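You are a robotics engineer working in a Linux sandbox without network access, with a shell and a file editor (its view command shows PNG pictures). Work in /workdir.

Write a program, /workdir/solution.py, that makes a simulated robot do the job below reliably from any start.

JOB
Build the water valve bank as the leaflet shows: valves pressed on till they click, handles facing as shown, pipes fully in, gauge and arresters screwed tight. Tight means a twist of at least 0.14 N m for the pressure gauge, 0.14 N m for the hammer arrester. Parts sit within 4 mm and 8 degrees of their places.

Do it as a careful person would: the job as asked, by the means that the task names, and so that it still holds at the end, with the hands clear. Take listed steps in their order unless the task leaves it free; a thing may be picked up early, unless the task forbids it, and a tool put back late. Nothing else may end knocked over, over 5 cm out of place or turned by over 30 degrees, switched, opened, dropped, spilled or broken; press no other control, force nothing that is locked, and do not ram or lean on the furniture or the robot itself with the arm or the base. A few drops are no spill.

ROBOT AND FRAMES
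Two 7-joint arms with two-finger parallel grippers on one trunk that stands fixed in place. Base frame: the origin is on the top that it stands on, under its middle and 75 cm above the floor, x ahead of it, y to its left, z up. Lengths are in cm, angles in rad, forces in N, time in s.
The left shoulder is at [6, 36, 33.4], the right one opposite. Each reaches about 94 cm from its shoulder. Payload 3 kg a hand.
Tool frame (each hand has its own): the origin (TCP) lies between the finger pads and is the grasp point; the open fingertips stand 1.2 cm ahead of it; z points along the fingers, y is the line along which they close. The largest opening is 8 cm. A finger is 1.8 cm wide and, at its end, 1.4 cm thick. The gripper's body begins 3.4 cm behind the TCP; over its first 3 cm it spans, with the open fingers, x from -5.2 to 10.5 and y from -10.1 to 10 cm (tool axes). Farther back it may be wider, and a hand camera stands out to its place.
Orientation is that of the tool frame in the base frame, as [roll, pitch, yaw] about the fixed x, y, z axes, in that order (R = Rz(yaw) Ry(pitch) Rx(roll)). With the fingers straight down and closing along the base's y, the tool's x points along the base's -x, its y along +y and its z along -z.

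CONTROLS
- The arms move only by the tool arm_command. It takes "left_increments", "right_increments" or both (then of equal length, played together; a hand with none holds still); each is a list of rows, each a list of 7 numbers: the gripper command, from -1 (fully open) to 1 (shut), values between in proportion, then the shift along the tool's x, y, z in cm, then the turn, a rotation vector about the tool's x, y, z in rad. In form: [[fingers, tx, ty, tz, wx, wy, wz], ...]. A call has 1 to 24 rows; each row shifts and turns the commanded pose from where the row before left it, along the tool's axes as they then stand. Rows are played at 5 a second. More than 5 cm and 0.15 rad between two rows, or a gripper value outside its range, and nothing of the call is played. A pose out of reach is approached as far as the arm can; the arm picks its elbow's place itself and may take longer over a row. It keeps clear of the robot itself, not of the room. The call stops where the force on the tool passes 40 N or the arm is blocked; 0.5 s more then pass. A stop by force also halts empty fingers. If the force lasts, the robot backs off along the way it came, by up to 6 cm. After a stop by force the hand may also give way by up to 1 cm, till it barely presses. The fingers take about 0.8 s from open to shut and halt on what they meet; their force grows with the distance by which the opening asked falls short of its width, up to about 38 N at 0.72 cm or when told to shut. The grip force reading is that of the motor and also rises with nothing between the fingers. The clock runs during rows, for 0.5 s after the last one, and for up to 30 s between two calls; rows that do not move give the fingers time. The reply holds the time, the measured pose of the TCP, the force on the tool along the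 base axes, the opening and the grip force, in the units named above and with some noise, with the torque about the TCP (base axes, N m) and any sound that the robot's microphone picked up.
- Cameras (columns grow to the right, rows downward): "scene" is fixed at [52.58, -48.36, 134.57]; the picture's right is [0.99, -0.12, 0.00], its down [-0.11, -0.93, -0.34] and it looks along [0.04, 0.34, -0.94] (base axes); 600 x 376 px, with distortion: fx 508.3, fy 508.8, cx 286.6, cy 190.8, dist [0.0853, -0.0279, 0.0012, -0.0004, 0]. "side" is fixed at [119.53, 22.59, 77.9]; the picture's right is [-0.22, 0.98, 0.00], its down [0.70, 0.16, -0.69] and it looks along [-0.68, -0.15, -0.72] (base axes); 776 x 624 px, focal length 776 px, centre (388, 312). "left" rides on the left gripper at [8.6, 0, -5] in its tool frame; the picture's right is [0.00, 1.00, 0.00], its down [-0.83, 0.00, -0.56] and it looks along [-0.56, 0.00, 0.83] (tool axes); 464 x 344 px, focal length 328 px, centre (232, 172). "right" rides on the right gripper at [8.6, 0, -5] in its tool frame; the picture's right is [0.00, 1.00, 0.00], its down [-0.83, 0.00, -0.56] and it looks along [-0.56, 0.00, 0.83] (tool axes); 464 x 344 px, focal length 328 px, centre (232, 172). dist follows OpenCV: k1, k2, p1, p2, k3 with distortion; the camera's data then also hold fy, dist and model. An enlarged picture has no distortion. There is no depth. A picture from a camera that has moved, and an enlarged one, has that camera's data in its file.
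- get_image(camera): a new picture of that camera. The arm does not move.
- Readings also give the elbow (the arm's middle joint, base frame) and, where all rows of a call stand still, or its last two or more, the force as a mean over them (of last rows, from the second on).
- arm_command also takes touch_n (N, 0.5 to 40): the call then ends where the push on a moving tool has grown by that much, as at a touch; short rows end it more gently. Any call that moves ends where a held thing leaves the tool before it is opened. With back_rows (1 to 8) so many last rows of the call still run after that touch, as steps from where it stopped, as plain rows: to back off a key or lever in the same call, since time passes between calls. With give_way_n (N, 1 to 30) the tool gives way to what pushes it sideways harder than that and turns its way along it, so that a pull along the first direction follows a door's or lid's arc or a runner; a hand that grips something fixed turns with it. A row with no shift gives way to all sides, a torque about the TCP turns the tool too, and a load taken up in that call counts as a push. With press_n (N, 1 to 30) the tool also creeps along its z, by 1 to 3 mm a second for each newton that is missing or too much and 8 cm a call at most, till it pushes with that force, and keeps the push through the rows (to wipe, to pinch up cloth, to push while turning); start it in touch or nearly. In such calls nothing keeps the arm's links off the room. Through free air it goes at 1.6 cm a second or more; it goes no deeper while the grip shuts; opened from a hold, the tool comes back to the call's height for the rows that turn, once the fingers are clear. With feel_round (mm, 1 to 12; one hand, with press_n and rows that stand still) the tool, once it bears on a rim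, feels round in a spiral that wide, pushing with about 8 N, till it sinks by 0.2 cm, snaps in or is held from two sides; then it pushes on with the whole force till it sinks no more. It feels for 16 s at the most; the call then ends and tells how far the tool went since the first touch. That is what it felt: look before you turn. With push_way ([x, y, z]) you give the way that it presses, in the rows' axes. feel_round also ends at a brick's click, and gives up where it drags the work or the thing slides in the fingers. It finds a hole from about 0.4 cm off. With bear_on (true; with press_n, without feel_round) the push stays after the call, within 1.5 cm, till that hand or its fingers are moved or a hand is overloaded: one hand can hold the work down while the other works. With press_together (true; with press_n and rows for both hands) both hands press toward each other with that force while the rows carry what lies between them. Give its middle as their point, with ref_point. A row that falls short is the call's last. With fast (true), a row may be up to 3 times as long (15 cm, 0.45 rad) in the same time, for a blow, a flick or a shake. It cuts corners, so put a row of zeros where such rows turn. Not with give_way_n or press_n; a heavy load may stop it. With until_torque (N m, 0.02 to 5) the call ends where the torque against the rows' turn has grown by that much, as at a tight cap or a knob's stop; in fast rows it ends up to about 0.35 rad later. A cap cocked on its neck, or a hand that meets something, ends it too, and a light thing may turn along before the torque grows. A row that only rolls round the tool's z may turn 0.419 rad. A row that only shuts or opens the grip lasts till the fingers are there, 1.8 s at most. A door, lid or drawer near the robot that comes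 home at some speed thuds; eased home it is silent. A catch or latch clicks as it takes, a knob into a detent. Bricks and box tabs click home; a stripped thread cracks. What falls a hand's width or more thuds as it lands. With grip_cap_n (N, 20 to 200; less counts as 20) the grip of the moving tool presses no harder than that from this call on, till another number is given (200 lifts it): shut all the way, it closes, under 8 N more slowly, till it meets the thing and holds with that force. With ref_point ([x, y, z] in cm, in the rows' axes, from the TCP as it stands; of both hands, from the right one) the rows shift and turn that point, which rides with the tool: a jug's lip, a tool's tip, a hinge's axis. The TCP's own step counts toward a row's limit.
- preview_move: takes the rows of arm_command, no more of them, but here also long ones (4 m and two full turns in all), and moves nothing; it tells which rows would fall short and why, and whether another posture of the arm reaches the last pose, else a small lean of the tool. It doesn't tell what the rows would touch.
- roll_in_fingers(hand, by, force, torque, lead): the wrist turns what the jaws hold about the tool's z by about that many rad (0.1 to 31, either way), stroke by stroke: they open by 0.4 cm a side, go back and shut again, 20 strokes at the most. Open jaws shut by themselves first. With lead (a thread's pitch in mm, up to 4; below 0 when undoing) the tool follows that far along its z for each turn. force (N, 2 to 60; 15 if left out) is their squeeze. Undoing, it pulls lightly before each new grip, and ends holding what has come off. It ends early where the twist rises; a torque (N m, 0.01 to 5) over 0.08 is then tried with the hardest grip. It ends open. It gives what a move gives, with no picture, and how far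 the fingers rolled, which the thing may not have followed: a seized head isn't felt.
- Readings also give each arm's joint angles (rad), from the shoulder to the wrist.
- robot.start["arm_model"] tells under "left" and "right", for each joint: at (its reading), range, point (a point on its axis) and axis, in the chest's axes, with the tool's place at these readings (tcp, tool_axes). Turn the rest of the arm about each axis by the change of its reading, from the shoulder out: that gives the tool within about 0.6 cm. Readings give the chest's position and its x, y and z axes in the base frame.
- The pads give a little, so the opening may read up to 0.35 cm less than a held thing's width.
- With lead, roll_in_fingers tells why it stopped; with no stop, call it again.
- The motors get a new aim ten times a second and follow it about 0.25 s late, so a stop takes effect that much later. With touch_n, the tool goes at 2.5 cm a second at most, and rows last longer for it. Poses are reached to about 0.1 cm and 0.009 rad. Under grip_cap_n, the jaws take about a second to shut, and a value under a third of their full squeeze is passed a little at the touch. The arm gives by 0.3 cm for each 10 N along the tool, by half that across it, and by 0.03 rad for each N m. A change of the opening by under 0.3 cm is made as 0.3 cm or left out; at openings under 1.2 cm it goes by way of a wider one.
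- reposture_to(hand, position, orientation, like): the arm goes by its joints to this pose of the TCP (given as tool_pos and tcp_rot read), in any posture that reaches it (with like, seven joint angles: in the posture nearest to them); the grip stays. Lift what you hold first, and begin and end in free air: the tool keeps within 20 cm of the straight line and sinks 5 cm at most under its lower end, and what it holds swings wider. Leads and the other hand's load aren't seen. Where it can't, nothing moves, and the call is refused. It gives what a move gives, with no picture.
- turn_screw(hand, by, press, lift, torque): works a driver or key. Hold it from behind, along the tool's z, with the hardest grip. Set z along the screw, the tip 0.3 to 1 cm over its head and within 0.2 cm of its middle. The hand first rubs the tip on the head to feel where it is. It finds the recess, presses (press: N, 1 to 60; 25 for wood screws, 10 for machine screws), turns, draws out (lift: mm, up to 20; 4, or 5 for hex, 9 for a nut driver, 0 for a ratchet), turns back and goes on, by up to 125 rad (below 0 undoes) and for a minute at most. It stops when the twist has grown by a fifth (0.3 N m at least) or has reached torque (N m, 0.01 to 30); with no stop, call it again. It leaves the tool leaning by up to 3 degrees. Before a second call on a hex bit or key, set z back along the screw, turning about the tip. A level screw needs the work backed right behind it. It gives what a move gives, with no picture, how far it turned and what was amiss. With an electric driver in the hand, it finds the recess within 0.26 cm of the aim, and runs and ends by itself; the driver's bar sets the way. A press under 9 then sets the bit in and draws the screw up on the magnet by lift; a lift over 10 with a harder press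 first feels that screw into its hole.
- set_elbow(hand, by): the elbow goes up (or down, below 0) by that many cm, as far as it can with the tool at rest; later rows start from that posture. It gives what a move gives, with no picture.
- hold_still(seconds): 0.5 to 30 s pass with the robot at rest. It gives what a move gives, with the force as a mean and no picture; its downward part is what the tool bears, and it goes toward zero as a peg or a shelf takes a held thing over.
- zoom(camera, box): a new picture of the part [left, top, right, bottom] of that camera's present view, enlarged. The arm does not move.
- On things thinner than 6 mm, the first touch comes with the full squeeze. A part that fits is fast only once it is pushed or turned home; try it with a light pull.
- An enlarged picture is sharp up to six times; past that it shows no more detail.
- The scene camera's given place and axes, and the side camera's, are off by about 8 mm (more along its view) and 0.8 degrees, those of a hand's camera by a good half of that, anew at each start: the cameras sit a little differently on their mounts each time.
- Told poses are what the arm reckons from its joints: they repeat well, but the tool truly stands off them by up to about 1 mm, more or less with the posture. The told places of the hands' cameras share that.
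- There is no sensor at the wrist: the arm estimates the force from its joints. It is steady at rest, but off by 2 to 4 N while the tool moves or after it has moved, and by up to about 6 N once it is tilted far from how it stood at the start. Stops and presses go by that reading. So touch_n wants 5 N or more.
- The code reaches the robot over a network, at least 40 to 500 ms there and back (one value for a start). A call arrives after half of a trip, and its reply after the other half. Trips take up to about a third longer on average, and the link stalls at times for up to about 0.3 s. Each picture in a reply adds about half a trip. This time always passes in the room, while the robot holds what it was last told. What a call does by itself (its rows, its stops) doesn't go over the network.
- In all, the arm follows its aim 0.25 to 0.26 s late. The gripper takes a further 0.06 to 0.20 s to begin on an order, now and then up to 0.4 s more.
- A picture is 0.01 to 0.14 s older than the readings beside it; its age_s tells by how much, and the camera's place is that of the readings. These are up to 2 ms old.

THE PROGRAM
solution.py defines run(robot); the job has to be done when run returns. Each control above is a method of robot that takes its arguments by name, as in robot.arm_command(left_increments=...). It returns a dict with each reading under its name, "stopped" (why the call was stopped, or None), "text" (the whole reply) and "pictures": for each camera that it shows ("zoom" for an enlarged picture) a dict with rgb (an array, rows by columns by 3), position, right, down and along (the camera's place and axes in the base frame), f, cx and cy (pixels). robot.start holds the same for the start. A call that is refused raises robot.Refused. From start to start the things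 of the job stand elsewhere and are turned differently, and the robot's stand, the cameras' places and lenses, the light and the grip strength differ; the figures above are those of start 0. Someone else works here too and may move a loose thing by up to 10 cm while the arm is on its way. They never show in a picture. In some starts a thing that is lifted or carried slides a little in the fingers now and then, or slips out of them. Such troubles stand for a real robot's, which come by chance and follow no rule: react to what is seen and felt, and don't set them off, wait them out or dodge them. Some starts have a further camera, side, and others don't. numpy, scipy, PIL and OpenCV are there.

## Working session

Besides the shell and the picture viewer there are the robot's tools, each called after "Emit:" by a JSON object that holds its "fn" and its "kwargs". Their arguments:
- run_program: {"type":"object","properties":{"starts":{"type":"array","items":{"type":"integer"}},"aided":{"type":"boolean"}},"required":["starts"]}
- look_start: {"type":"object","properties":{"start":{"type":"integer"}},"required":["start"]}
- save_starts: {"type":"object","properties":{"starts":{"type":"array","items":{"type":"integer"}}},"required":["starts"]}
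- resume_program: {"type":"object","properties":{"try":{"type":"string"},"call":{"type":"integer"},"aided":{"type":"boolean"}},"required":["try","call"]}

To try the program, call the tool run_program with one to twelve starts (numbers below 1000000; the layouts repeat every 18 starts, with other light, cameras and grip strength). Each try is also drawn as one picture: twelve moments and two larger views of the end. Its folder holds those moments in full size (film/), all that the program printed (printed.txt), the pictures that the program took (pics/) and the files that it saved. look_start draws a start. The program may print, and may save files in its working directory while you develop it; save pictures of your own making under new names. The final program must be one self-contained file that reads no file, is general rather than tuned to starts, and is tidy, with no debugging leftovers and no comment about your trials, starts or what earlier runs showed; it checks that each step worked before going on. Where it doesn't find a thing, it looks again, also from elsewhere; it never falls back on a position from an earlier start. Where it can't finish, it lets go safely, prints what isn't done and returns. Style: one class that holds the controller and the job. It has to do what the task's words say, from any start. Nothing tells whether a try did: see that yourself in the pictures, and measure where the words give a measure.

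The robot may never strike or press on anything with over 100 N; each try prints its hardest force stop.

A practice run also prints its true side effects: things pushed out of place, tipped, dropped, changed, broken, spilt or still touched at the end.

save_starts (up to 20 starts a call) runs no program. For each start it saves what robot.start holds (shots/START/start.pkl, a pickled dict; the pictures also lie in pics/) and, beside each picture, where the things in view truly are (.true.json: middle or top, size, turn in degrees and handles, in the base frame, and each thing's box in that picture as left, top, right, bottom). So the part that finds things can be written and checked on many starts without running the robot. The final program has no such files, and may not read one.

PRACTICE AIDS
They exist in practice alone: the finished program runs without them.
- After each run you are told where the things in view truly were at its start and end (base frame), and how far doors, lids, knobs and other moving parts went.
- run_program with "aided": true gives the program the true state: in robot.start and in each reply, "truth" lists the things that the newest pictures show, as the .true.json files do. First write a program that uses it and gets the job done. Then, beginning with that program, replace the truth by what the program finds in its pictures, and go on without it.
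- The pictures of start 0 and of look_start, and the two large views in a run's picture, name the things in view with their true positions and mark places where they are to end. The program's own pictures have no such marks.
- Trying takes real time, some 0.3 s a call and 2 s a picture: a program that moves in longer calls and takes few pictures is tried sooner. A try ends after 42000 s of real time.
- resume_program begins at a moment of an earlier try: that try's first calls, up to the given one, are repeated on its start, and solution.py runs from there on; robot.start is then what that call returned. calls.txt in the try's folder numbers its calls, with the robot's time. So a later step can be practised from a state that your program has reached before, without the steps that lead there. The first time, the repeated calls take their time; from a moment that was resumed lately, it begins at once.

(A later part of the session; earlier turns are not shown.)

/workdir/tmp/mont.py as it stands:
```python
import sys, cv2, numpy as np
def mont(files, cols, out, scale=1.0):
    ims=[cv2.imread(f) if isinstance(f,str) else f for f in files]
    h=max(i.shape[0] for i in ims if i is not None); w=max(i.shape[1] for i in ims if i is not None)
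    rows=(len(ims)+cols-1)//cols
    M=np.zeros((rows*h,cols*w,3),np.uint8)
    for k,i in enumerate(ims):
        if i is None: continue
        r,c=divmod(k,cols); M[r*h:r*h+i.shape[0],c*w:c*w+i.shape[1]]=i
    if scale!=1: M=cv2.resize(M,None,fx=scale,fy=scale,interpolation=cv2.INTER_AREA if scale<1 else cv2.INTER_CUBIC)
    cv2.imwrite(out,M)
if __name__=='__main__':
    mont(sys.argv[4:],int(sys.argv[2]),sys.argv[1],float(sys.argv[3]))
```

View /workdir/tmp/m.png

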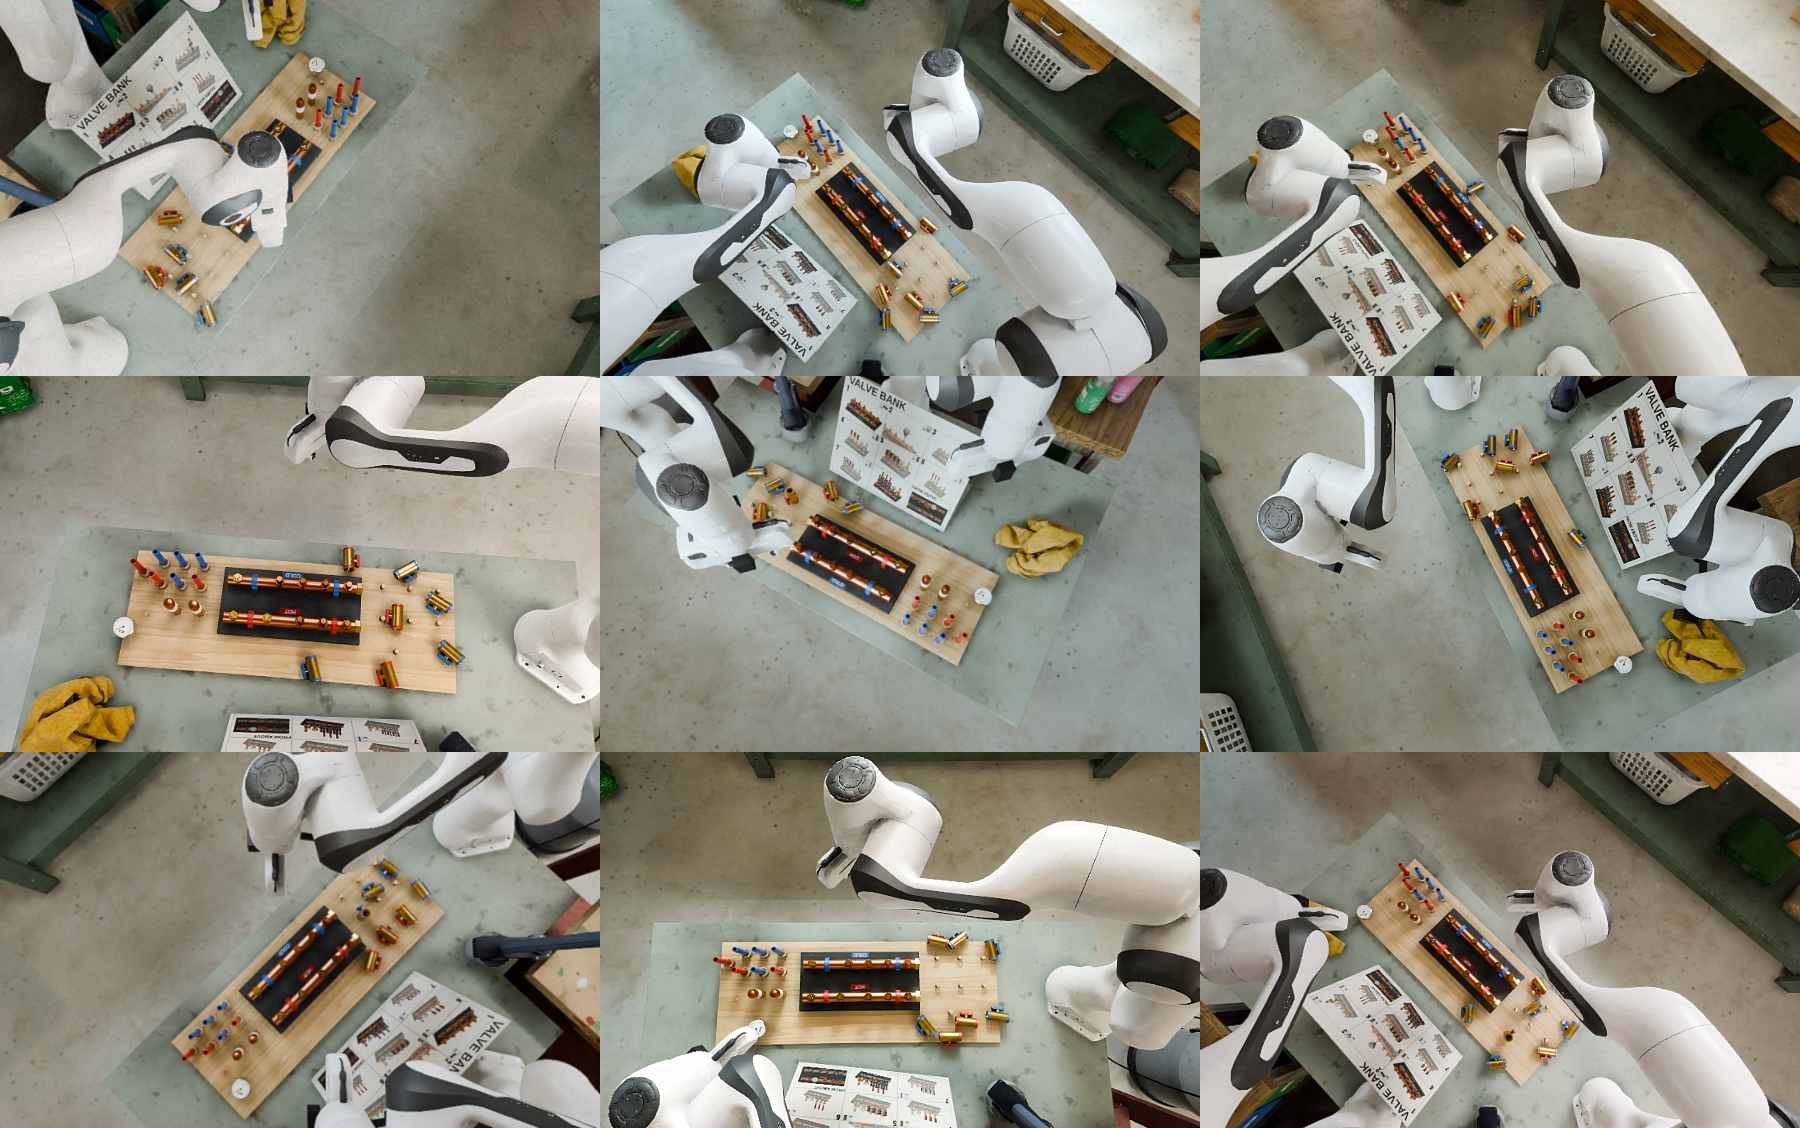

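View /workdir/tmp/m2.png

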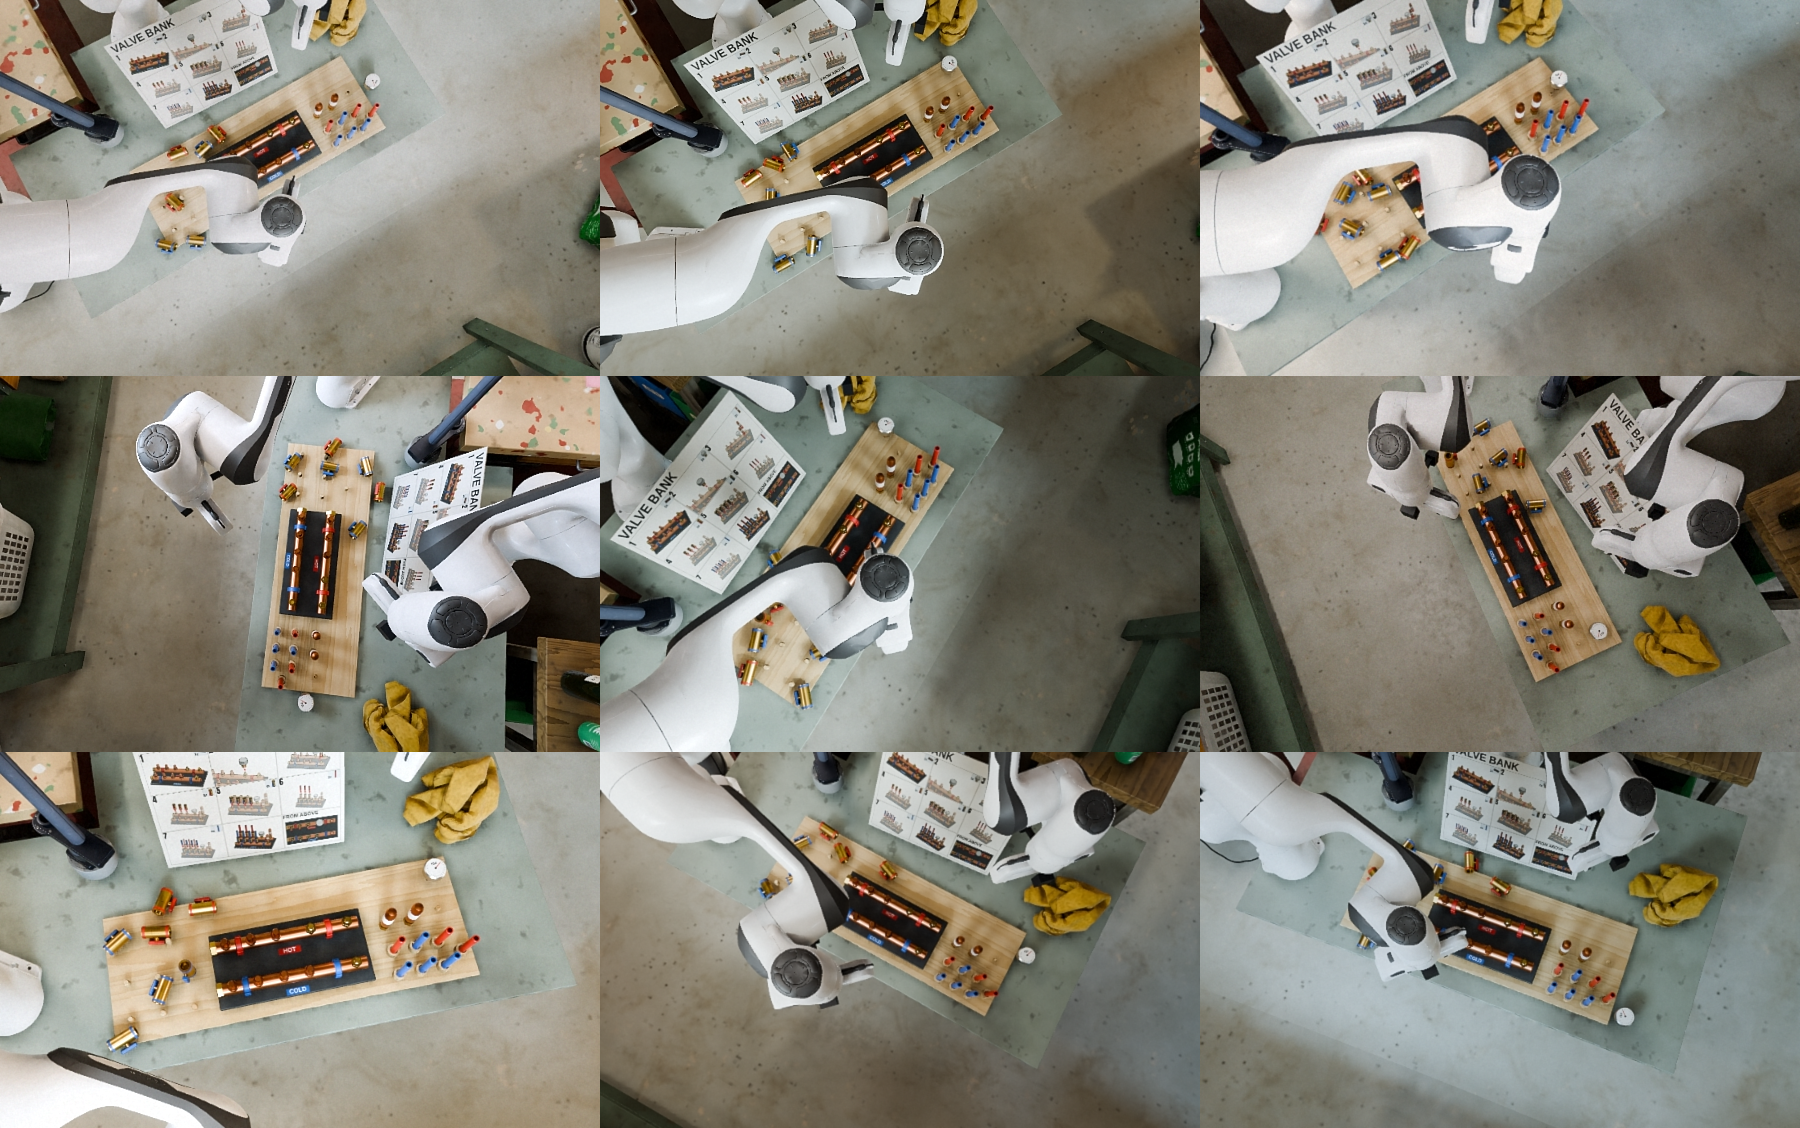

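```bash
cd /workdir; python3 -c "
import json
for i in range(18):
    th={}
    for c in ['scene','side','left','right']:
        for t in json.load(open(f'shots/{i}/pics/000_{c}.true.json'))['things']:
            th[(t['name'],tuple(t.get('centre',[]))) ]=t
    print('==',i)
    for k in sorted(th):
        t=th[k]
        if 'pipe' in t['name'] and i>2: continue
        print('  ',t['name'],t['centre'],t['yaw'],t['tilt'],t['foot_top_z'],{a:b for a,b in t.items() if a not in('name','centre','yaw','tilt','foot_top_z','box','size')} or '')
"
```

```text
== 0
   blue pipe [72.7, 22.8, 5.9] 45.0 0 [0.9, 10.9] 
   blue pipe [73.0, 15.4, 5.9] 45.0 0 [0.9, 10.9] 
   blue pipe [76.5, 19.0, 5.9] 45.0 0 [0.9, 10.9] 
   blue pipe [80.0, 22.5, 5.9] 45.0 0 [0.9, 10.9] 
   blue valve [26.9, -13.3, 2.0] 42.0 90 [0.1, 3.9] 
   blue valve [28.6, -21.4, 2.0] 125.0 90 [0.1, 3.9] 
   blue valve [33.3, -30.2, 1.8] -113.0 78 [-0.4, 4.1] 
   blue valve [41.6, 15.5, 2.0] 54.0 90 [0.1, 3.9] 
   hammer arrester [64.5, 23.5, 5.8] 45.0 0 [0.9, 10.6] 
   pressure gauge [71.3, 37.4, 3.3] -130.0 0 [0.9, 5.7] 
   red pipe [69.2, 19.2, 5.9] 45.0 0 [0.9, 10.9] 
   red pipe [76.2, 26.3, 5.9] 45.0 0 [0.9, 10.9] 
   red pipe [81.5, 27.7, 5.9] 45.0 0 [0.9, 10.9] 
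   red valve [21.1, -18.7, 2.0] 29.0 90 [0.1, 3.9] 
   red valve [25.3, -3.1, 2.0] 88.0 90 [0.1, 3.9] 
   red valve [32.1, 4.3, 2.0] 132.0 90 [0.1, 3.9] 
== 1
   blue pipe [72.7, 22.8, 5.9] 45.0 0 [0.9, 10.9] 
   blue pipe [73.0, 15.4, 5.9] 45.0 0 [0.9, 10.9] 
   blue pipe [76.5, 19.0, 5.9] 45.0 0 [0.9, 10.9] 
   blue pipe [80.0, 22.5, 5.9] 45.0 0 [0.9, 10.9] 
   blue valve [16.9, -3.1, 1.8] 101.0 86 [-0.7, 4.3] 
   blue valve [18.9, -17.2, 2.0] 2.0 90 [0.1, 3.9] 
   blue valve [28.0, -26.1, 2.1] 33.0 90 [0.4, 3.8] 
   blue valve [32.6, -6.0, 2.0] -39.0 90 [0.1, 3.9] 
   hammer arrester [64.5, 23.5, 5.8] 45.0 0 [0.9, 10.6] 
   pressure gauge [78.3, 33.4, 3.3] -165.0 0 [0.9, 5.7] 
   red pipe [69.2, 19.2, 5.9] 45.0 0 [0.9, 10.9] 
   red pipe [76.2, 26.3, 5.9] 45.0 0 [0.9, 10.9] 
   red pipe [81.5, 27.7, 5.9] 45.0 0 [0.9, 10.9] 
   red valve [23.4, -12.5, 2.0] -38.0 90 [0.1, 3.9] 
   red valve [24.9, -2.8, 2.0] -63.0 90 [0.1, 3.9] 
   red valve [47.2, -16.4, 1.4] -40.0 90 [-0.1, 2.8] 
== 2
   blue pipe [72.7, 22.8, 5.9] 45.0 0 [0.9, 10.9] 
   blue pipe [73.0, 15.4, 5.9] 45.0 0 [0.9, 10.9] 
   blue pipe [76.5, 19.0, 5.9] 45.0 0 [0.9, 10.9] 
   blue pipe [80.0, 22.5, 5.9] 45.0 0 [0.9, 10.9] 
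   blue valve [17.0, -10.3, 2.0] 59.0 90 [0.1, 3.9] 
   blue valve [23.5, -25.6, 1.7] -118.0 103 [-1.0, 4.4] 
   blue valve [29.6, -21.5, 2.0] -143.0 90 [0.1, 3.9] 
   blue valve [60.6, -3.4, 1.7] 1.0 103 [-0.8, 4.3] 
   hammer arrester [64.5, 23.5, 5.8] 45.0 0 [0.9, 10.6] 
   pressure gauge [75.2, 33.7, 3.3] -164.0 0 [0.9, 5.7] 
   red pipe [69.2, 19.2, 5.9] 45.0 0 [0.9, 10.9] 
   red pipe [76.2, 26.3, 5.9] 45.0 0 [0.9, 10.9] 
   red pipe [81.5, 27.7, 5.9] 45.0 0 [0.9, 10.9] 
   red valve [20.4, -19.3, 2.0] 94.0 90 [0.1, 3.9] 
   red valve [23.5, -1.2, 2.0] -50.0 90 [0.1, 3.9] 
   red valve [45.5, -18.6, 1.4] -39.0 90 [-0.1, 2.8] 
== 3
   blue valve [18.1, -15.4, 2.0] 97.0 90 [0.1, 3.9] 
   blue valve [28.3, -21.9, 2.0] 105.0 90 [0.1, 3.9] 
   blue valve [36.4, 11.8, 2.0] 63.0 90 [0.1, 3.9] 
   blue valve [38.6, -22.2, 2.0] 169.0 90 [0.1, 3.9] 
   hammer arrester [64.5, 23.5, 5.8] 45.0 0 [0.9, 10.6] 
   pressure gauge [72.0, 39.0, 3.3] -143.0 0 [0.9, 5.7] 
   red valve [23.9, -0.9, 2.0] 64.0 90 [0.1, 3.9] 
   red valve [32.7, -11.9, 2.1] 44.0 90 [0.4, 3.8] 
   red valve [50.2, -14.0, 1.7] -96.0 77 [-0.8, 4.2] 
== 4
   blue valve [13.5, -15.4, 1.7] -173.0 77 [-1.0, 4.3] 
   blue valve [20.9, -10.9, 2.0] 16.0 90 [0.1, 3.9] 
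   blue valve [30.1, -28.1, 2.2] 48.0 90 [0.8, 3.7] 
   blue valve [34.0, 10.2, 2.0] -174.0 90 [0.1, 3.9] 
   hammer arrester [64.5, 23.5, 5.8] 45.0 0 [0.9, 10.6] 
   pressure gauge [72.3, 37.5, 3.3] -56.0 0 [0.9, 5.7] 
   red valve [26.8, -7.1, 3.9] 39.0 0 [0.9, 6.9] 
   red valve [27.1, 4.8, 2.0] -90.0 90 [0.1, 3.9] 
   red valve [28.6, -17.5, 2.0] -106.0 90 [0.1, 3.9] 
== 5
   blue valve [17.2, -11.7, 2.0] -75.0 90 [0.1, 3.9] 
   blue valve [21.3, -17.7, 2.0] -72.0 90 [0.1, 3.9] 
   blue valve [30.4, -28.4, 2.0] -113.0 90 [0.1, 3.9] 
   blue valve [40.8, 17.9, 2.0] 148.0 90 [0.1, 3.9] 
   hammer arrester [64.5, 23.5, 5.8] 45.0 0 [0.9, 10.6] 
   pressure gauge [73.4, 39.6, 3.3] -38.0 0 [0.9, 5.7] 
   red valve [19.9, -1.6, 2.0] -139.0 90 [0.1, 3.9] 
   red valve [25.7, -10.9, 2.0] -172.0 90 [0.1, 3.9] 
   red valve [43.1, -16.3, 2.0] 129.0 90 [0.2, 3.9] 
== 6
   blue valve [17.3, -17.4, 1.8] -144.0 90 [-0.6, 4.2] 
   blue valve [26.8, -22.8, 2.0] 53.0 90 [0.1, 3.9] 
   blue valve [31.6, -16.9, 2.0] -60.0 90 [0.1, 3.9] 
   blue valve [34.7, -10.2, 3.9] 30.0 0 [0.9, 6.9] 
   hammer arrester [64.5, 23.5, 5.8] 45.0 0 [0.9, 10.6] 
   pressure gauge [67.9, 36.6, 3.3] 174.0 0 [0.9, 5.7] 
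   red valve [22.4, -9.3, 2.0] 40.0 90 [0.1, 3.9] 
   red valve [27.9, -3.6, 2.0] 54.0 90 [0.1, 3.9] 
   red valve [31.4, 3.4, 2.0] 163.0 90 [0.1, 3.9] 
== 7
   blue valve [16.7, -15.6, 2.0] -53.0 90 [0.1, 3.9] 
   blue valve [28.9, 1.7, 2.0] 84.0 90 [0.1, 3.9] 
   blue valve [30.0, -28.7, 2.0] -124.0 90 [0.0, 4.0] 
   blue valve [39.9, -23.3, 1.8] -13.0 93 [-0.7, 4.2] 
   hammer arrester [64.5, 23.5, 5.8] 45.0 0 [0.9, 10.6] 
   pressure gauge [61.7, 33.9, 3.3] -54.0 0 [0.9, 5.7] 
   red valve [21.7, -1.1, 2.0] 135.0 90 [-0.1, 4.0] 
   red valve [22.0, -8.2, 2.0] -51.0 90 [0.1, 3.9] 
   red valve [43.6, -19.4, 1.8] -57.0 89 [-0.6, 4.2] 
== 8
   blue valve [18.1, -2.8, 2.1] 97.0 75 [0.0, 4.2] 
   blue valve [28.2, -26.6, 2.1] 51.0 90 [0.3, 3.9] 
   blue valve [33.5, 6.8, 2.0] 86.0 90 [0.1, 3.9] 
   blue valve [34.5, -15.2, 2.0] -148.0 90 [0.1, 3.9] 
   hammer arrester [64.5, 23.5, 5.8] 45.0 0 [0.9, 10.6] 
   pressure gauge [67.3, 40.9, 3.3] -67.0 0 [0.9, 5.7] 
   red valve [20.8, -18.8, 2.0] 172.0 90 [0.1, 3.9] 
   red valve [26.8, -7.1, 3.9] 39.0 0 [0.9, 6.9] 
   red valve [42.0, -17.2, 2.0] 125.0 90 [0.1, 3.9] 
== 9
   blue valve [20.1, -13.2, 2.0] 116.0 90 [0.1, 3.9] 
   blue valve [29.7, -30.3, 1.9] -104.0 101 [-0.9, 4.7] 
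   blue valve [31.3, 2.8, 2.0] 149.0 90 [0.1, 3.9] 
   blue valve [38.1, -26.8, 1.6] -56.0 79 [-1.0, 4.1] 
   hammer arrester [64.5, 23.5, 5.8] 45.0 0 [0.9, 10.6] 
   pressure gauge [79.2, 38.1, 2.4] 86.0 0 [0.0, 4.8] 
   red valve [23.9, -0.6, 2.0] 127.0 90 [0.1, 3.9] 
   red valve [27.8, -16.9, 2.0] -116.0 90 [0.1, 3.9] 
   red valve [34.8, 8.9, 2.0] 58.0 90 [0.1, 3.9] 
== 10
   blue valve [24.0, -12.9, 2.0] 14.0 90 [0.1, 3.9] 
   blue valve [25.3, 3.0, 2.0] 47.0 90 [0.1, 3.9] 
   blue valve [32.2, -30.9, 1.4] -47.0 90 [-0.1, 2.8] 
   blue valve [40.0, -23.7, 1.8] -23.0 105 [-1.0, 4.5] 
   hammer arrester [64.5, 23.5, 5.8] 45.0 0 [0.9, 10.6] 
   pressure gauge [67.0, 40.8, 3.3] 127.0 0 [0.9, 5.7] 
   red valve [15.8, -7.9, 2.0] 141.0 90 [0.1, 3.9] 
   red valve [21.7, -2.1, 2.0] 83.0 90 [0.1, 3.9] 
   red valve [36.8, -10.7, 2.1] 147.0 90 [0.4, 3.8] 
== 11
   blue valve [22.3, -7.5, 2.0] -10.0 90 [0.1, 3.9] 
   blue valve [26.4, -16.6, 2.0] -106.0 90 [0.2, 3.9] 
   blue valve [30.8, -4.9, 2.0] 121.0 90 [0.1, 3.9] 
   blue valve [38.0, -22.0, 2.0] 133.0 90 [0.1, 3.9] 
   hammer arrester [64.5, 23.5, 5.8] 45.0 0 [0.9, 10.6] 
   pressure gauge [73.8, 36.6, 3.3] -140.0 0 [0.9, 5.7] 
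   red valve [17.7, -16.5, 2.0] -2.0 90 [0.1, 3.9] 
   red valve [24.9, -1.8, 2.0] -129.0 90 [0.1, 3.9] 
   red valve [42.2, -18.0, 2.0] 159.0 90 [0.1, 3.9] 
== 12
   blue valve [17.4, -8.1, 2.0] -25.0 90 [0.1, 3.9] 
   blue valve [26.7, -15.2, 2.2] 39.0 90 [0.7, 3.7] 
   blue valve [32.7, 5.9, 2.0] -78.0 90 [0.1, 3.9] 
   blue valve [34.7, -25.1, 2.0] -75.0 90 [0.1, 3.9] 
   hammer arrester [64.5, 23.5, 5.8] 45.0 0 [0.9, 10.6] 
   pressure gauge [79.4, 37.0, 2.4] 73.0 0 [0.0, 4.8] 
   red valve [19.0, 1.0, 1.9] 130.0 90 [-0.5, 4.4] 
   red valve [21.3, -20.5, 2.0] -75.0 90 [0.1, 3.9] 
   red valve [42.3, -18.2, 2.0] -83.0 90 [0.1, 3.9] 
== 13
   blue valve [23.9, -11.9, 2.0] -20.0 90 [0.1, 3.9] 
   blue valve [31.7, 8.0, 2.0] -161.0 90 [0.1, 3.9] 
   blue valve [32.8, -28.4, 2.0] -179.0 90 [0.1, 3.9] 
   blue valve [39.8, -18.6, 2.0] -75.0 90 [0.1, 3.9] 
   hammer arrester [64.5, 23.5, 5.8] 45.0 0 [0.9, 10.6] 
   pressure gauge [70.1, 40.8, 3.3] 159.0 0 [0.9, 5.7] 
   red valve [20.0, -19.1, 2.0] 157.0 90 [0.1, 3.9] 
   red valve [26.8, -7.1, 3.9] 39.0 0 [0.9, 6.9] 
   red valve [29.5, -3.2, 2.0] -83.0 90 [0.1, 3.9] 
== 14
   blue valve [17.2, -18.5, 1.4] -128.0 90 [-0.1, 2.8] 
   blue valve [25.4, -9.2, 2.1] 60.0 90 [0.3, 3.9] 
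   blue valve [35.3, -12.2, 2.2] 125.0 90 [0.7, 3.7] 
   blue valve [36.3, 7.3, 2.0] 25.0 90 [0.1, 3.9] 
   hammer arrester [64.5, 23.5, 5.8] 45.0 0 [0.9, 10.6] 
   pressure gauge [67.0, 37.0, 3.3] 154.0 0 [0.9, 5.7] 
   red valve [22.9, -3.4, 2.0] -74.0 90 [0.1, 3.9] 
   red valve [31.8, -23.6, 3.9] -128.0 0 [0.9, 6.9] 
   red valve [46.4, -17.9, 1.4] -33.0 90 [-0.1, 2.8] 
== 15
   blue valve [16.8, -12.9, 2.0] 170.0 90 [0.1, 3.9] 
   blue valve [31.6, -16.3, 2.0] -163.0 90 [0.1, 3.9] 
   blue valve [32.3, -29.0, 2.0] -24.0 90 [0.0, 4.0] 
   blue valve [34.7, -10.2, 3.9] 30.0 0 [0.9, 6.9] 
   hammer arrester [64.5, 23.5, 5.8] 45.0 0 [0.9, 10.6] 
   pressure gauge [67.2, 39.6, 3.3] -131.0 0 [0.9, 5.7] 
   red valve [20.4, 0.3, 1.8] 71.0 77 [-0.5, 4.2] 
   red valve [23.5, -7.0, 2.0] -54.0 90 [0.1, 3.9] 
   red valve [27.9, 4.3, 2.0] 132.0 90 [0.1, 3.9] 
== 16
   blue valve [19.5, -14.2, 2.0] -168.0 90 [0.1, 3.9] 
   blue valve [30.2, -18.6, 2.0] -171.0 90 [0.1, 3.9] 
   blue valve [32.1, -28.4, 2.0] -77.0 90 [0.1, 3.9] 
   blue valve [34.7, -10.2, 3.9] 30.0 0 [0.9, 6.9] 
   hammer arrester [64.5, 23.5, 5.8] 45.0 0 [0.9, 10.6] 
   pressure gauge [73.8, 42.1, 2.4] -97.0 0 [0.0, 4.8] 
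   red valve [18.7, -5.2, 2.0] -51.0 90 [0.1, 3.9] 
   red valve [26.6, -2.2, 2.0] 97.0 90 [0.1, 3.9] 
   red valve [36.5, 9.5, 2.0] -66.0 90 [0.1, 3.9] 
== 17
   blue valve [18.4, -5.1, 2.0] 31.0 90 [0.1, 3.9] 
   blue valve [29.3, 0.2, 2.0] 45.0 90 [0.1, 3.9] 
   blue valve [30.0, -8.1, 2.0] -125.0 90 [0.1, 3.9] 
   blue valve [38.8, -25.1, 1.7] 3.0 103 [-0.8, 4.3] 
   hammer arrester [64.5, 23.5, 5.8] 45.0 0 [0.9, 10.6] 
   pressure gauge [87.6, 29.8, 2.4] -41.0 0 [0.0, 4.8] 
   red valve [23.0, -16.7, 2.2] -76.0 90 [0.7, 3.7] 
   red valve [29.6, 10.8, 1.6] 95.0 78 [-1.0, 4.2] 
   red valve [40.0, 15.0, 2.0] -60.0 90 [0.1, 3.9] 
```

```bash
cd /workdir; cat > solution.py <<'E'
import numpy as np
def run(robot):
    print(robot.start.get('truth'))
    print([m for m in dir(robot) if not m.startswith('_')])
    for box in ([420,20,700,370],[440,20,590,170],[500,70,650,220],[420,110,570,260],[480,170,630,320],[520,230,660,370],[560,150,700,290],[250,210,500,460],[150,150,400,330],[380,370,660,620]):
        r=robot.zoom(camera='side',box=box)
        print(r['text'], {k:(v if k!='rgb' else v.shape) for k,v in r['pictures']['zoom'].items()})
E
```

```text
(no output)
```

Emit:
{"fn": "run_program", "kwargs": {"starts": [0], "aided": true}}

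```text
start 0: the program ran to its end; ended at 3 s after 10 calls; force stops 0; side effects: none; picture: runs/002_start0/film.png
truly, at the start (base frame, cm): blue pipe middle [73.0, 15.4, 5.9], turned 45.0 degrees; blue pipe middle [80.0, 22.5, 5.9], turned 45.0 degrees; blue pipe middle [72.7, 22.8, 5.9], turned 45.0 degrees; blue pipe middle [76.5, 19.0, 5.9], turned 45.0 degrees; red pipe middle [69.2, 19.2, 5.9], turned 45.0 degrees; red pipe middle [76.2, 26.3, 5.9], turned 45.0 degrees; red pipe middle [81.5, 27.7, 5.9], turned 45.0 degrees; blue valve middle [33.3, -30.2, 1.8], turned -113.0 degrees; blue valve middle [41.6, 15.5, 2.0], turned 54.0 degrees; blue valve middle [26.9, -13.3, 2.0], turned 42.0 degrees; blue valve middle [28.6, -21.4, 2.0], turned 125.0 degrees; red valve middle [21.1, -18.7, 2.0], turned 29.0 degrees; red valve middle [32.1, 4.3, 2.0], turned 132.0 degrees; red valve middle [25.3, -3.1, 2.0], turned 88.0 degrees; pressure gauge middle [71.3, 37.4, 3.3], turned -130.0 degrees; hammer arrester middle [64.5, 23.5, 5.8], turned 45.0 degrees
truly, at the end (base frame, cm): blue pipe middle [73.0, 15.4, 5.9], turned 45.0 degrees; blue pipe middle [80.0, 22.5, 5.9], turned 45.0 degrees; blue pipe middle [72.7, 22.8, 5.9], turned 45.0 degrees; blue pipe middle [76.5, 19.0, 5.9], turned 45.0 degrees; red pipe middle [69.2, 19.2, 5.9], turned 45.0 degrees; red pipe middle [76.2, 26.3, 5.9], turned 45.0 degrees; red pipe middle [81.5, 27.7, 5.9], turned 45.0 degrees; blue valve middle [33.3, -30.2, 1.8], turned -113.0 degrees; blue valve middle [41.6, 15.5, 2.0], turned 54.0 degrees; blue valve middle [26.9, -13.3, 2.0], turned 42.0 degrees; blue valve middle [28.6, -21.4, 2.0], turned 125.0 degrees; red valve middle [21.1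, -18.7, 2.0], turned 29.0 degrees; red valve middle [32.1, 4.3, 2.0], turned 132.0 degrees; red valve middle [25.3, -3.1, 2.0], turned 88.0 degrees; pressure gauge middle [71.3, 37.4, 3.3], turned -130.0 degrees; hammer arrester middle [64.5, 23.5, 5.8], turned 45.0 degrees
8.5, 'cx': -140.3, 'cy': 1214.7, 'age_s': 0.046, 'rgb': (624, 776, 3)}
4.16 times; it has an f, cx and cy of its own {'position': array([119.53,  22.59,  77.9 ]), 'right': array([-0.2219,  0.9751,  0.    ]), 'down': array([ 0.702 ,  0.1597, -0.6941]), 'along': array([-0.6768, -0.154 , -0.7199]), 'f': 3228.5, 'cx': -389.9, 'cy': 1006.7, 'age_s': 0.041, 'rgb': (624, 776, 3)}
4.16 times; it has an f, cx and cy of its own {'position': array([119.53,  22.59,  77.9 ]), 'right': array([-0.2219,  0.9751,  0.    ]), 'down': array([ 0.702 ,  0.1597, -0.6941]), 'along': array([-0.6768, -0.154 , -0.7199]), 'f': 3228.5, 'cx': -57.1, 'cy': 840.3, 'age_s': 0.037, 'rgb': (624, 776, 3)}
4.16 times; it has an f, cx and cy of its own {'position': array([119.53,  22.59,  77.9 ]), 'right': array([-0.2219,  0.9751,  0.    ]), 'down': array([ 0.702 ,  0.1597, -0.6941]), 'along': array([-0.6768, -0.154 , -0.7199]), 'f': 3228.5, 'cx': -306.7, 'cy': 590.7, 'age_s': 0.043, 'rgb': (624, 776, 3)}
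4.46 times; it has an f, cx and cy of its own {'position': array([119.53,  22.59,  77.9 ]), 'right': array([-0.2219,  0.9751,  0.    ]), 'down': array([ 0.702 ,  0.1597, -0.6941]), 'along': array([-0.6768, -0.154 , -0.7199]), 'f': 3459.1, 'cx': -512.3, 'cy': 365.5, 'age_s': 0.022, 'rgb': (624, 776, 3)}
4.46 times; it has an f, cx and cy of its own {'position': array([119.53,  22.59,  77.9 ]), 'right': array([-0.2219,  0.9751,  0.    ]), 'down': array([ 0.702 ,  0.1597, -0.6941]), 'along': array([-0.6768, -0.154 , -0.7199]), 'f': 3459.1, 'cx': -690.6, 'cy': 722.1, 'age_s': 0.018, 'rgb': (624, 776, 3)}
2.50 times; it has an f, cx and cy of its own {'position': array([119.53,  22.59,  77.9 ]), 'right': array([-0.2219,  0.9751,  0.    ]), 'down': array([ 0.702 ,  0.1597, -0.6941]), 'along': array([-0.6768, -0.154 , -0.7199]), 'f': 1937.1, 'cx': 420.4, 'cy': 254.6, 'age_s': 0.033, 'rgb': (624, 776, 3)}
3.10 times; it has an f, cx and cy of its own {'position': array([119.53,  22.59,  77.9 ]), 'right': array([-0.2219,  0.9751,  0.    ]), 'down': array([ 0.702 ,  0.1597, -0.6941]), 'along': array([-0.6768, -0.154 , -0.7199]), 'f': 2408.9, 'cx': 738.8, 'cy': 535.5, 'age_s': 0.029, 'rgb': (624, 776, 3)}
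2.50 times; it has an f, cx and cy of its own {'position': array([119.53,  22.59,  77.9 ]), 'right': array([-0.2219,  0.9751,  0.    ]), 'down': array([ 0.702 ,  0.1597, -0.6941]), 'along': array([-0.6768, -0.154 , -0.7199]), 'f': 1937.1, 'cx': 58.5, 'cy': -144.8, 'age_s': 0.035, 'rgb': (624, 776, 3)}
```

```bash
cd /workdir; ls -R runs/002_start0; head -c 3000 runs/002_start0/printed.txt; cat runs/002_start0/calls.txt; cd runs/002_start0/pics; python3 /workdir/tmp/mont.py /workdir/tmp/m.png 2 1 $(ls *zoom*.png | sed -n 2,7p)
```

```text
runs/002_start0:
calls.txt
film
film.png
pics
printed.txt
solution.py

runs/002_start0/film:
00_0s.png
01_0s.png
02_0s.png
03_0s.png
04_0s.png
05_0s.png
06_3s.png
07_3s.png
08_3s.png
09_3s.png
10_3s.png
11_3s.png

runs/002_start0/pics:
000_left.json
000_left.png
000_right.json
000_right.png
000_scene.json
000_scene.png
000_side.json
000_side.png
001_zoom.json
001_zoom.png
002_zoom.json
002_zoom.png
003_zoom.json
003_zoom.png
004_zoom.json
004_zoom.png
005_zoom.json
005_zoom.png
006_zoom.json
006_zoom.png
007_zoom.json
007_zoom.png
008_zoom.json
008_zoom.png
009_zoom.json
009_zoom.png
010_zoom.json
010_zoom.png
[{'name': 'blue pipe', 'centre': [73.0, 15.4, 5.9], 'size': [1.5, 1.5, 10.0], 'yaw': 45.0, 'tilt': 0, 'foot_top_z': [0.9, 10.9]}, {'name': 'blue pipe', 'centre': [80.0, 22.5, 5.9], 'size': [1.5, 1.5, 10.0], 'yaw': 45.0, 'tilt': 0, 'foot_top_z': [0.9, 10.9]}, {'name': 'blue pipe', 'centre': [72.7, 22.8, 5.9], 'size': [1.5, 1.5, 10.0], 'yaw': 45.0, 'tilt': 0, 'foot_top_z': [0.9, 10.9]}, {'name': 'blue pipe', 'centre': [76.5, 19.0, 5.9], 'size': [1.5, 1.5, 10.0], 'yaw': 45.0, 'tilt': 0, 'foot_top_z': [0.9, 10.9]}, {'name': 'red pipe', 'centre': [69.2, 19.2, 5.9], 'size': [1.5, 1.5, 10.0], 'yaw': 45.0, 'tilt': 0, 'foot_top_z': [0.9,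 10.9]}, {'name': 'red pipe', 'centre': [76.2, 26.3, 5.9], 'size': [1.5, 1.5, 10.0], 'yaw': 45.0, 'tilt': 0, 'foot_top_z': [0.9, 10.9]}, {'name': 'red pipe', 'centre': [81.5, 27.7, 5.9], 'size': [1.5, 1.5, 10.0], 'yaw': 45.0, 'tilt': 0, 'foot_top_z': [0.9, 10.9]}, {'name': 'blue valve', 'centre': [33.3, -30.2, 1.8], 'size': [2.7, 4.2, 6.0], 'yaw': -113.0, 'tilt': 78, 'foot_top_z': [-0.4, 4.1]}, {'name': 'blue valve', 'centre': [41.6, 15.5, 2.0], 'size': [2.7, 4.2, 6.0], 'yaw': 54.0, 'tilt': 90, 'foot_top_z': [0.1, 3.9]}, {'name': 'blue valve', 'centre': [26.9, -13.3, 2.0], 'size': [2.7, 4.2, 6.0], 'yaw': 42.0, 'tilt': 90, 'foot_top_z': [0.1, 3.9]}, {'name': 'blue valve', 'centre': [28.6, -21.4, 2.0], 'size': [2.7, 4.2, 6.0], 'yaw': 125.0, 'tilt': 90, 'foot_top_z': [0.1, 3.9]}, {'name': 'red valve', 'centre': [21.1, -18.7, 2.0], 'size': [2.7, 4.2, 6.0], 'yaw': 29.0, 'tilt': 90, 'foot_top_z': [0.1, 3.9]}, {'name': 'red valve', 'centre': [32.1, 4.3, 2.0], 'size': [2.7, 4.2, 6.0], 'yaw': 132.0, 'tilt': 90, 'foot_top_z': [0.1, 3.9]}, {'name': 'red valve', 'centre': [25.3, -3.1, 2.0], 'size': [2.7, 4.2, 6.0], 'yaw': 88.0, 'tilt': 90, 'foot_top_z': [0.1, 3.9]}, {'name': 'pressure gauge', 'centre': [71.3, 37.4, 3.3], 'size': [5.0, 5.0, 4.8], 'yaw': -130.0, 'tilt': 0, 'foot_top_z': [0.9, 5.7]}, {'name': 'hammer arrester', 'centre': [64.5, 23.5, 5.8], 'size': [2.5, 2.4, 9.7], 'yaw': 45.0, 'tilt': 0, 'foot_top_z': [0.9, 10.6]}]
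['Refused', 'start']
1.78 times; it has an f, cx and cy of its own {'position': array([119.53,  22.59,  77.9 ]), 'right': array([-0.2219,  0.9751,  0.    ]), 'down': array([ 0.702 ,  0.1597, -0.6941]), 'along': array([-0.6768, -0.154 , -0.7199]), 'f': 1383.6, 'cx': 84.3, 'cy': 520.6, 'age_s': 0.05, 'rgb': (624, 776, 3)}
4.16 times; it has an f, cx and cy of its own {'position': array([119.53,  22.59,  77.9 ]), 'right': array([-0.2219,  0.9751,  0.    ]), 'down': array([ 0.702 ,  0.1597, -0.6941]), 'along': array([-0.6768, -0.154 , -0.7199]), 'f': 3228.5, 'cx': -140.3, 'cy': 1214.7, 'age_s': 0.046, 'rgb': (624, 776, 3)}
4.16 times; it has an f, cx and cy of its own {'position': array([119.53,  22.59,  77.9 ]), 'right': array([-0.2219,  0.9751,  0.    ]), 'down': array([ 0.702 ,  0.1597, -0.6941]), 'along': array([-0.6768, -0.154 , -0.7199]), 'f': 3228.5, 'cx': -389.9, 'cy': 1006.7, 'age_s': 0.041, 'rgb': (624, 1 0.1 s zoom
2 0.5 s zoom
3 0.8 s zoom
4 1.1 s zoom
5 1.5 s zoom
6 1.9 s zoom
7 2.2 s zoom
8 2.5 s zoom
9 2.9 s zoom
10 3.2 s zoom
```

View /workdir/tmp/m.png

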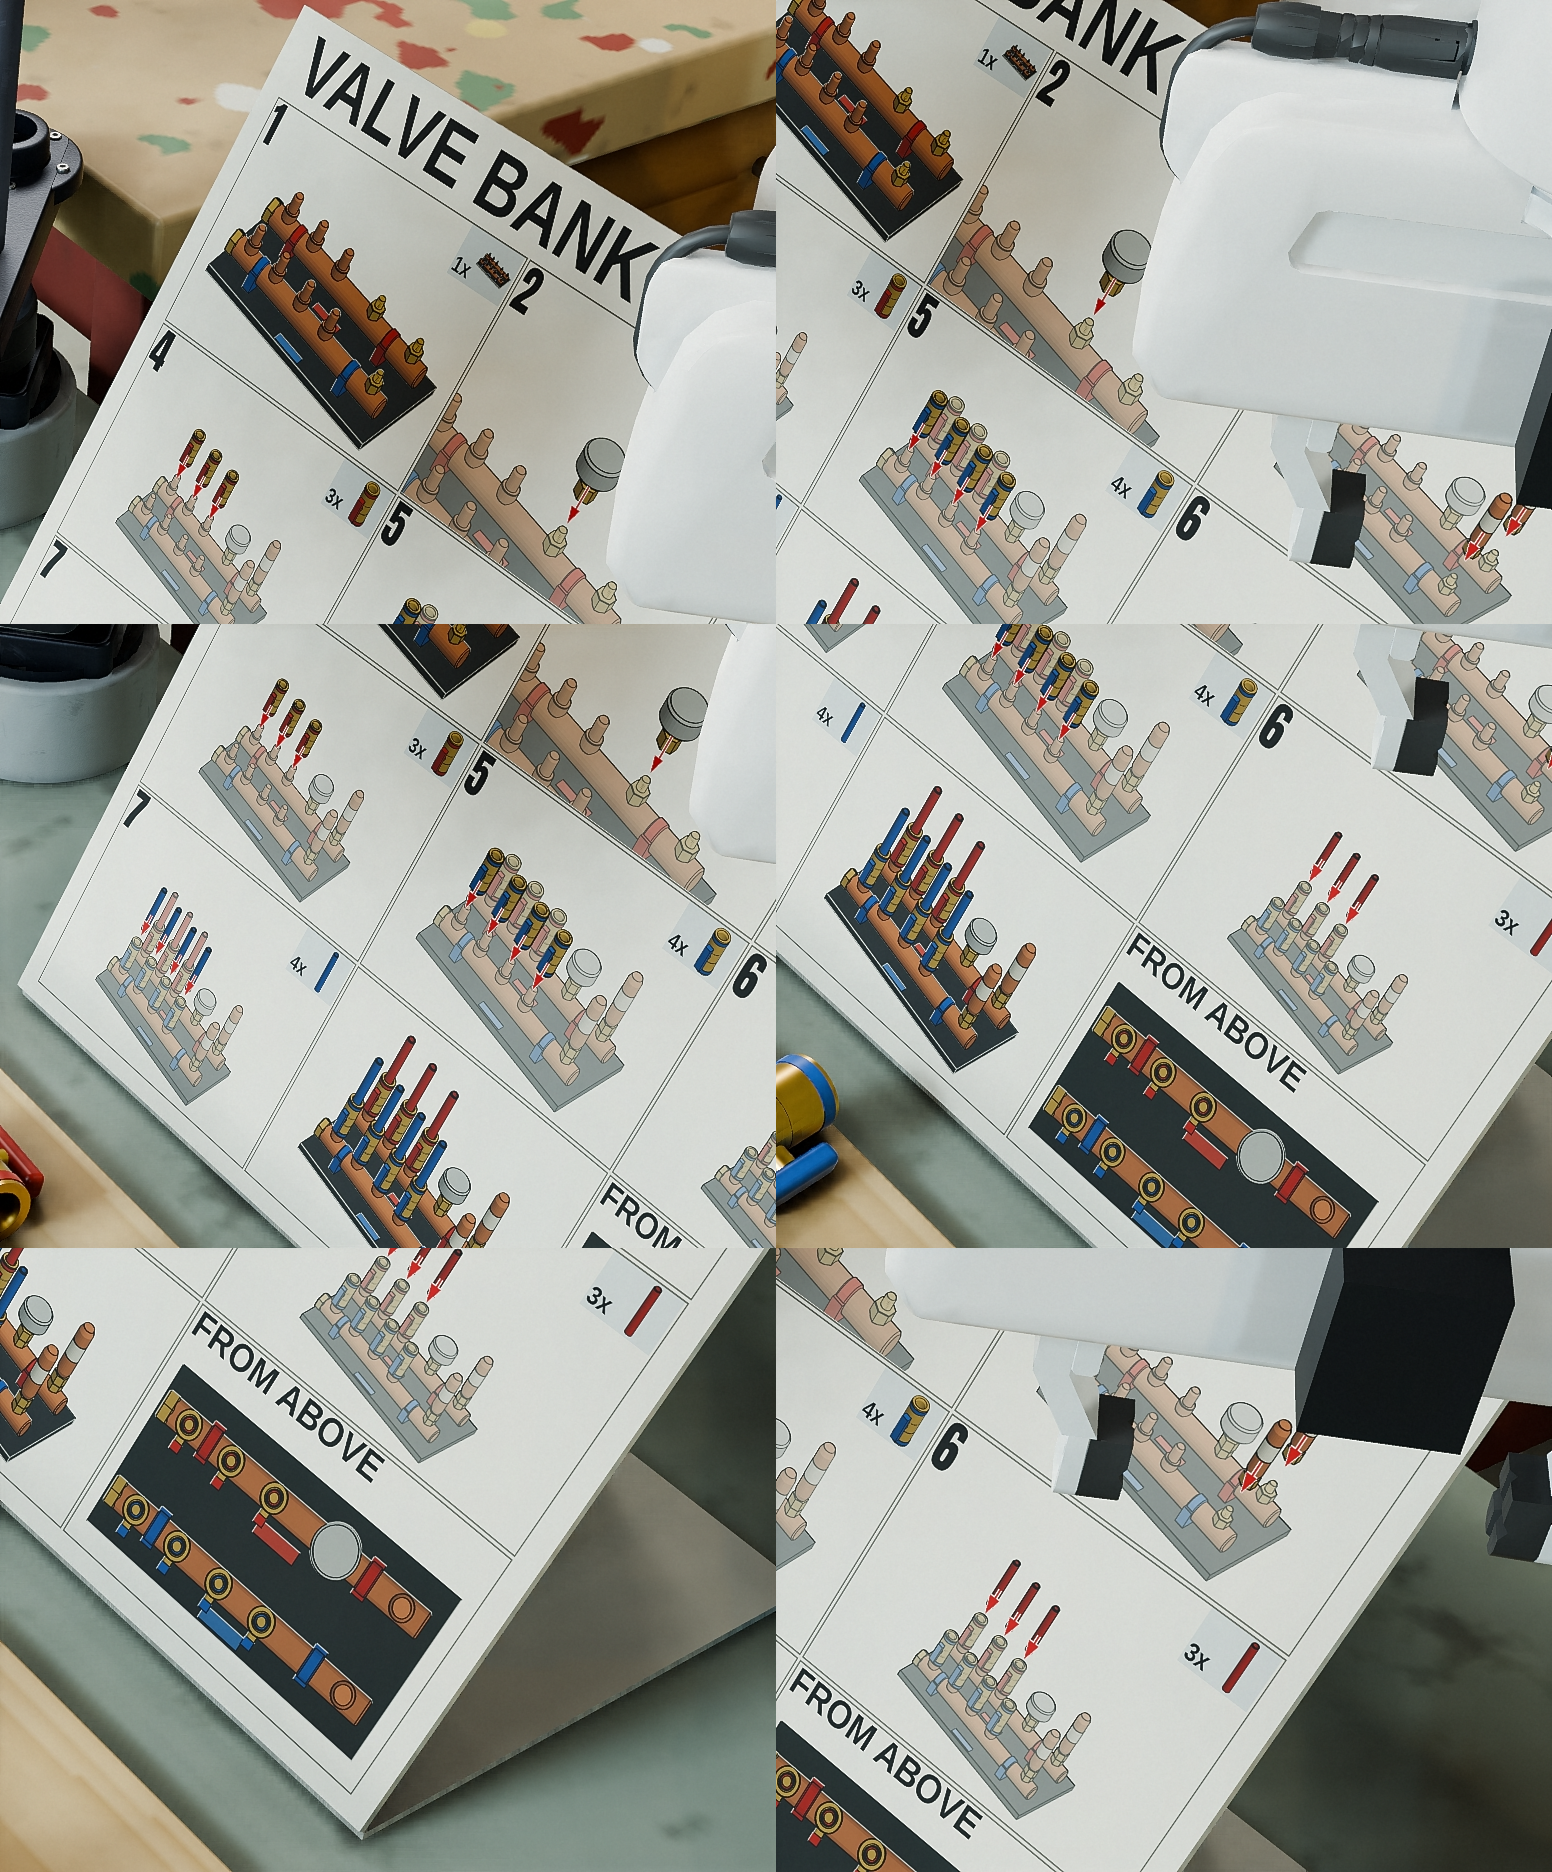

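```bash
cd /workdir/runs/002_start0/pics; python3 /workdir/tmp/mont.py /workdir/tmp/m.png 2 1.25 008_zoom.png 009_zoom.png 010_zoom.png 001_zoom.png
```

```text
(no output)
```

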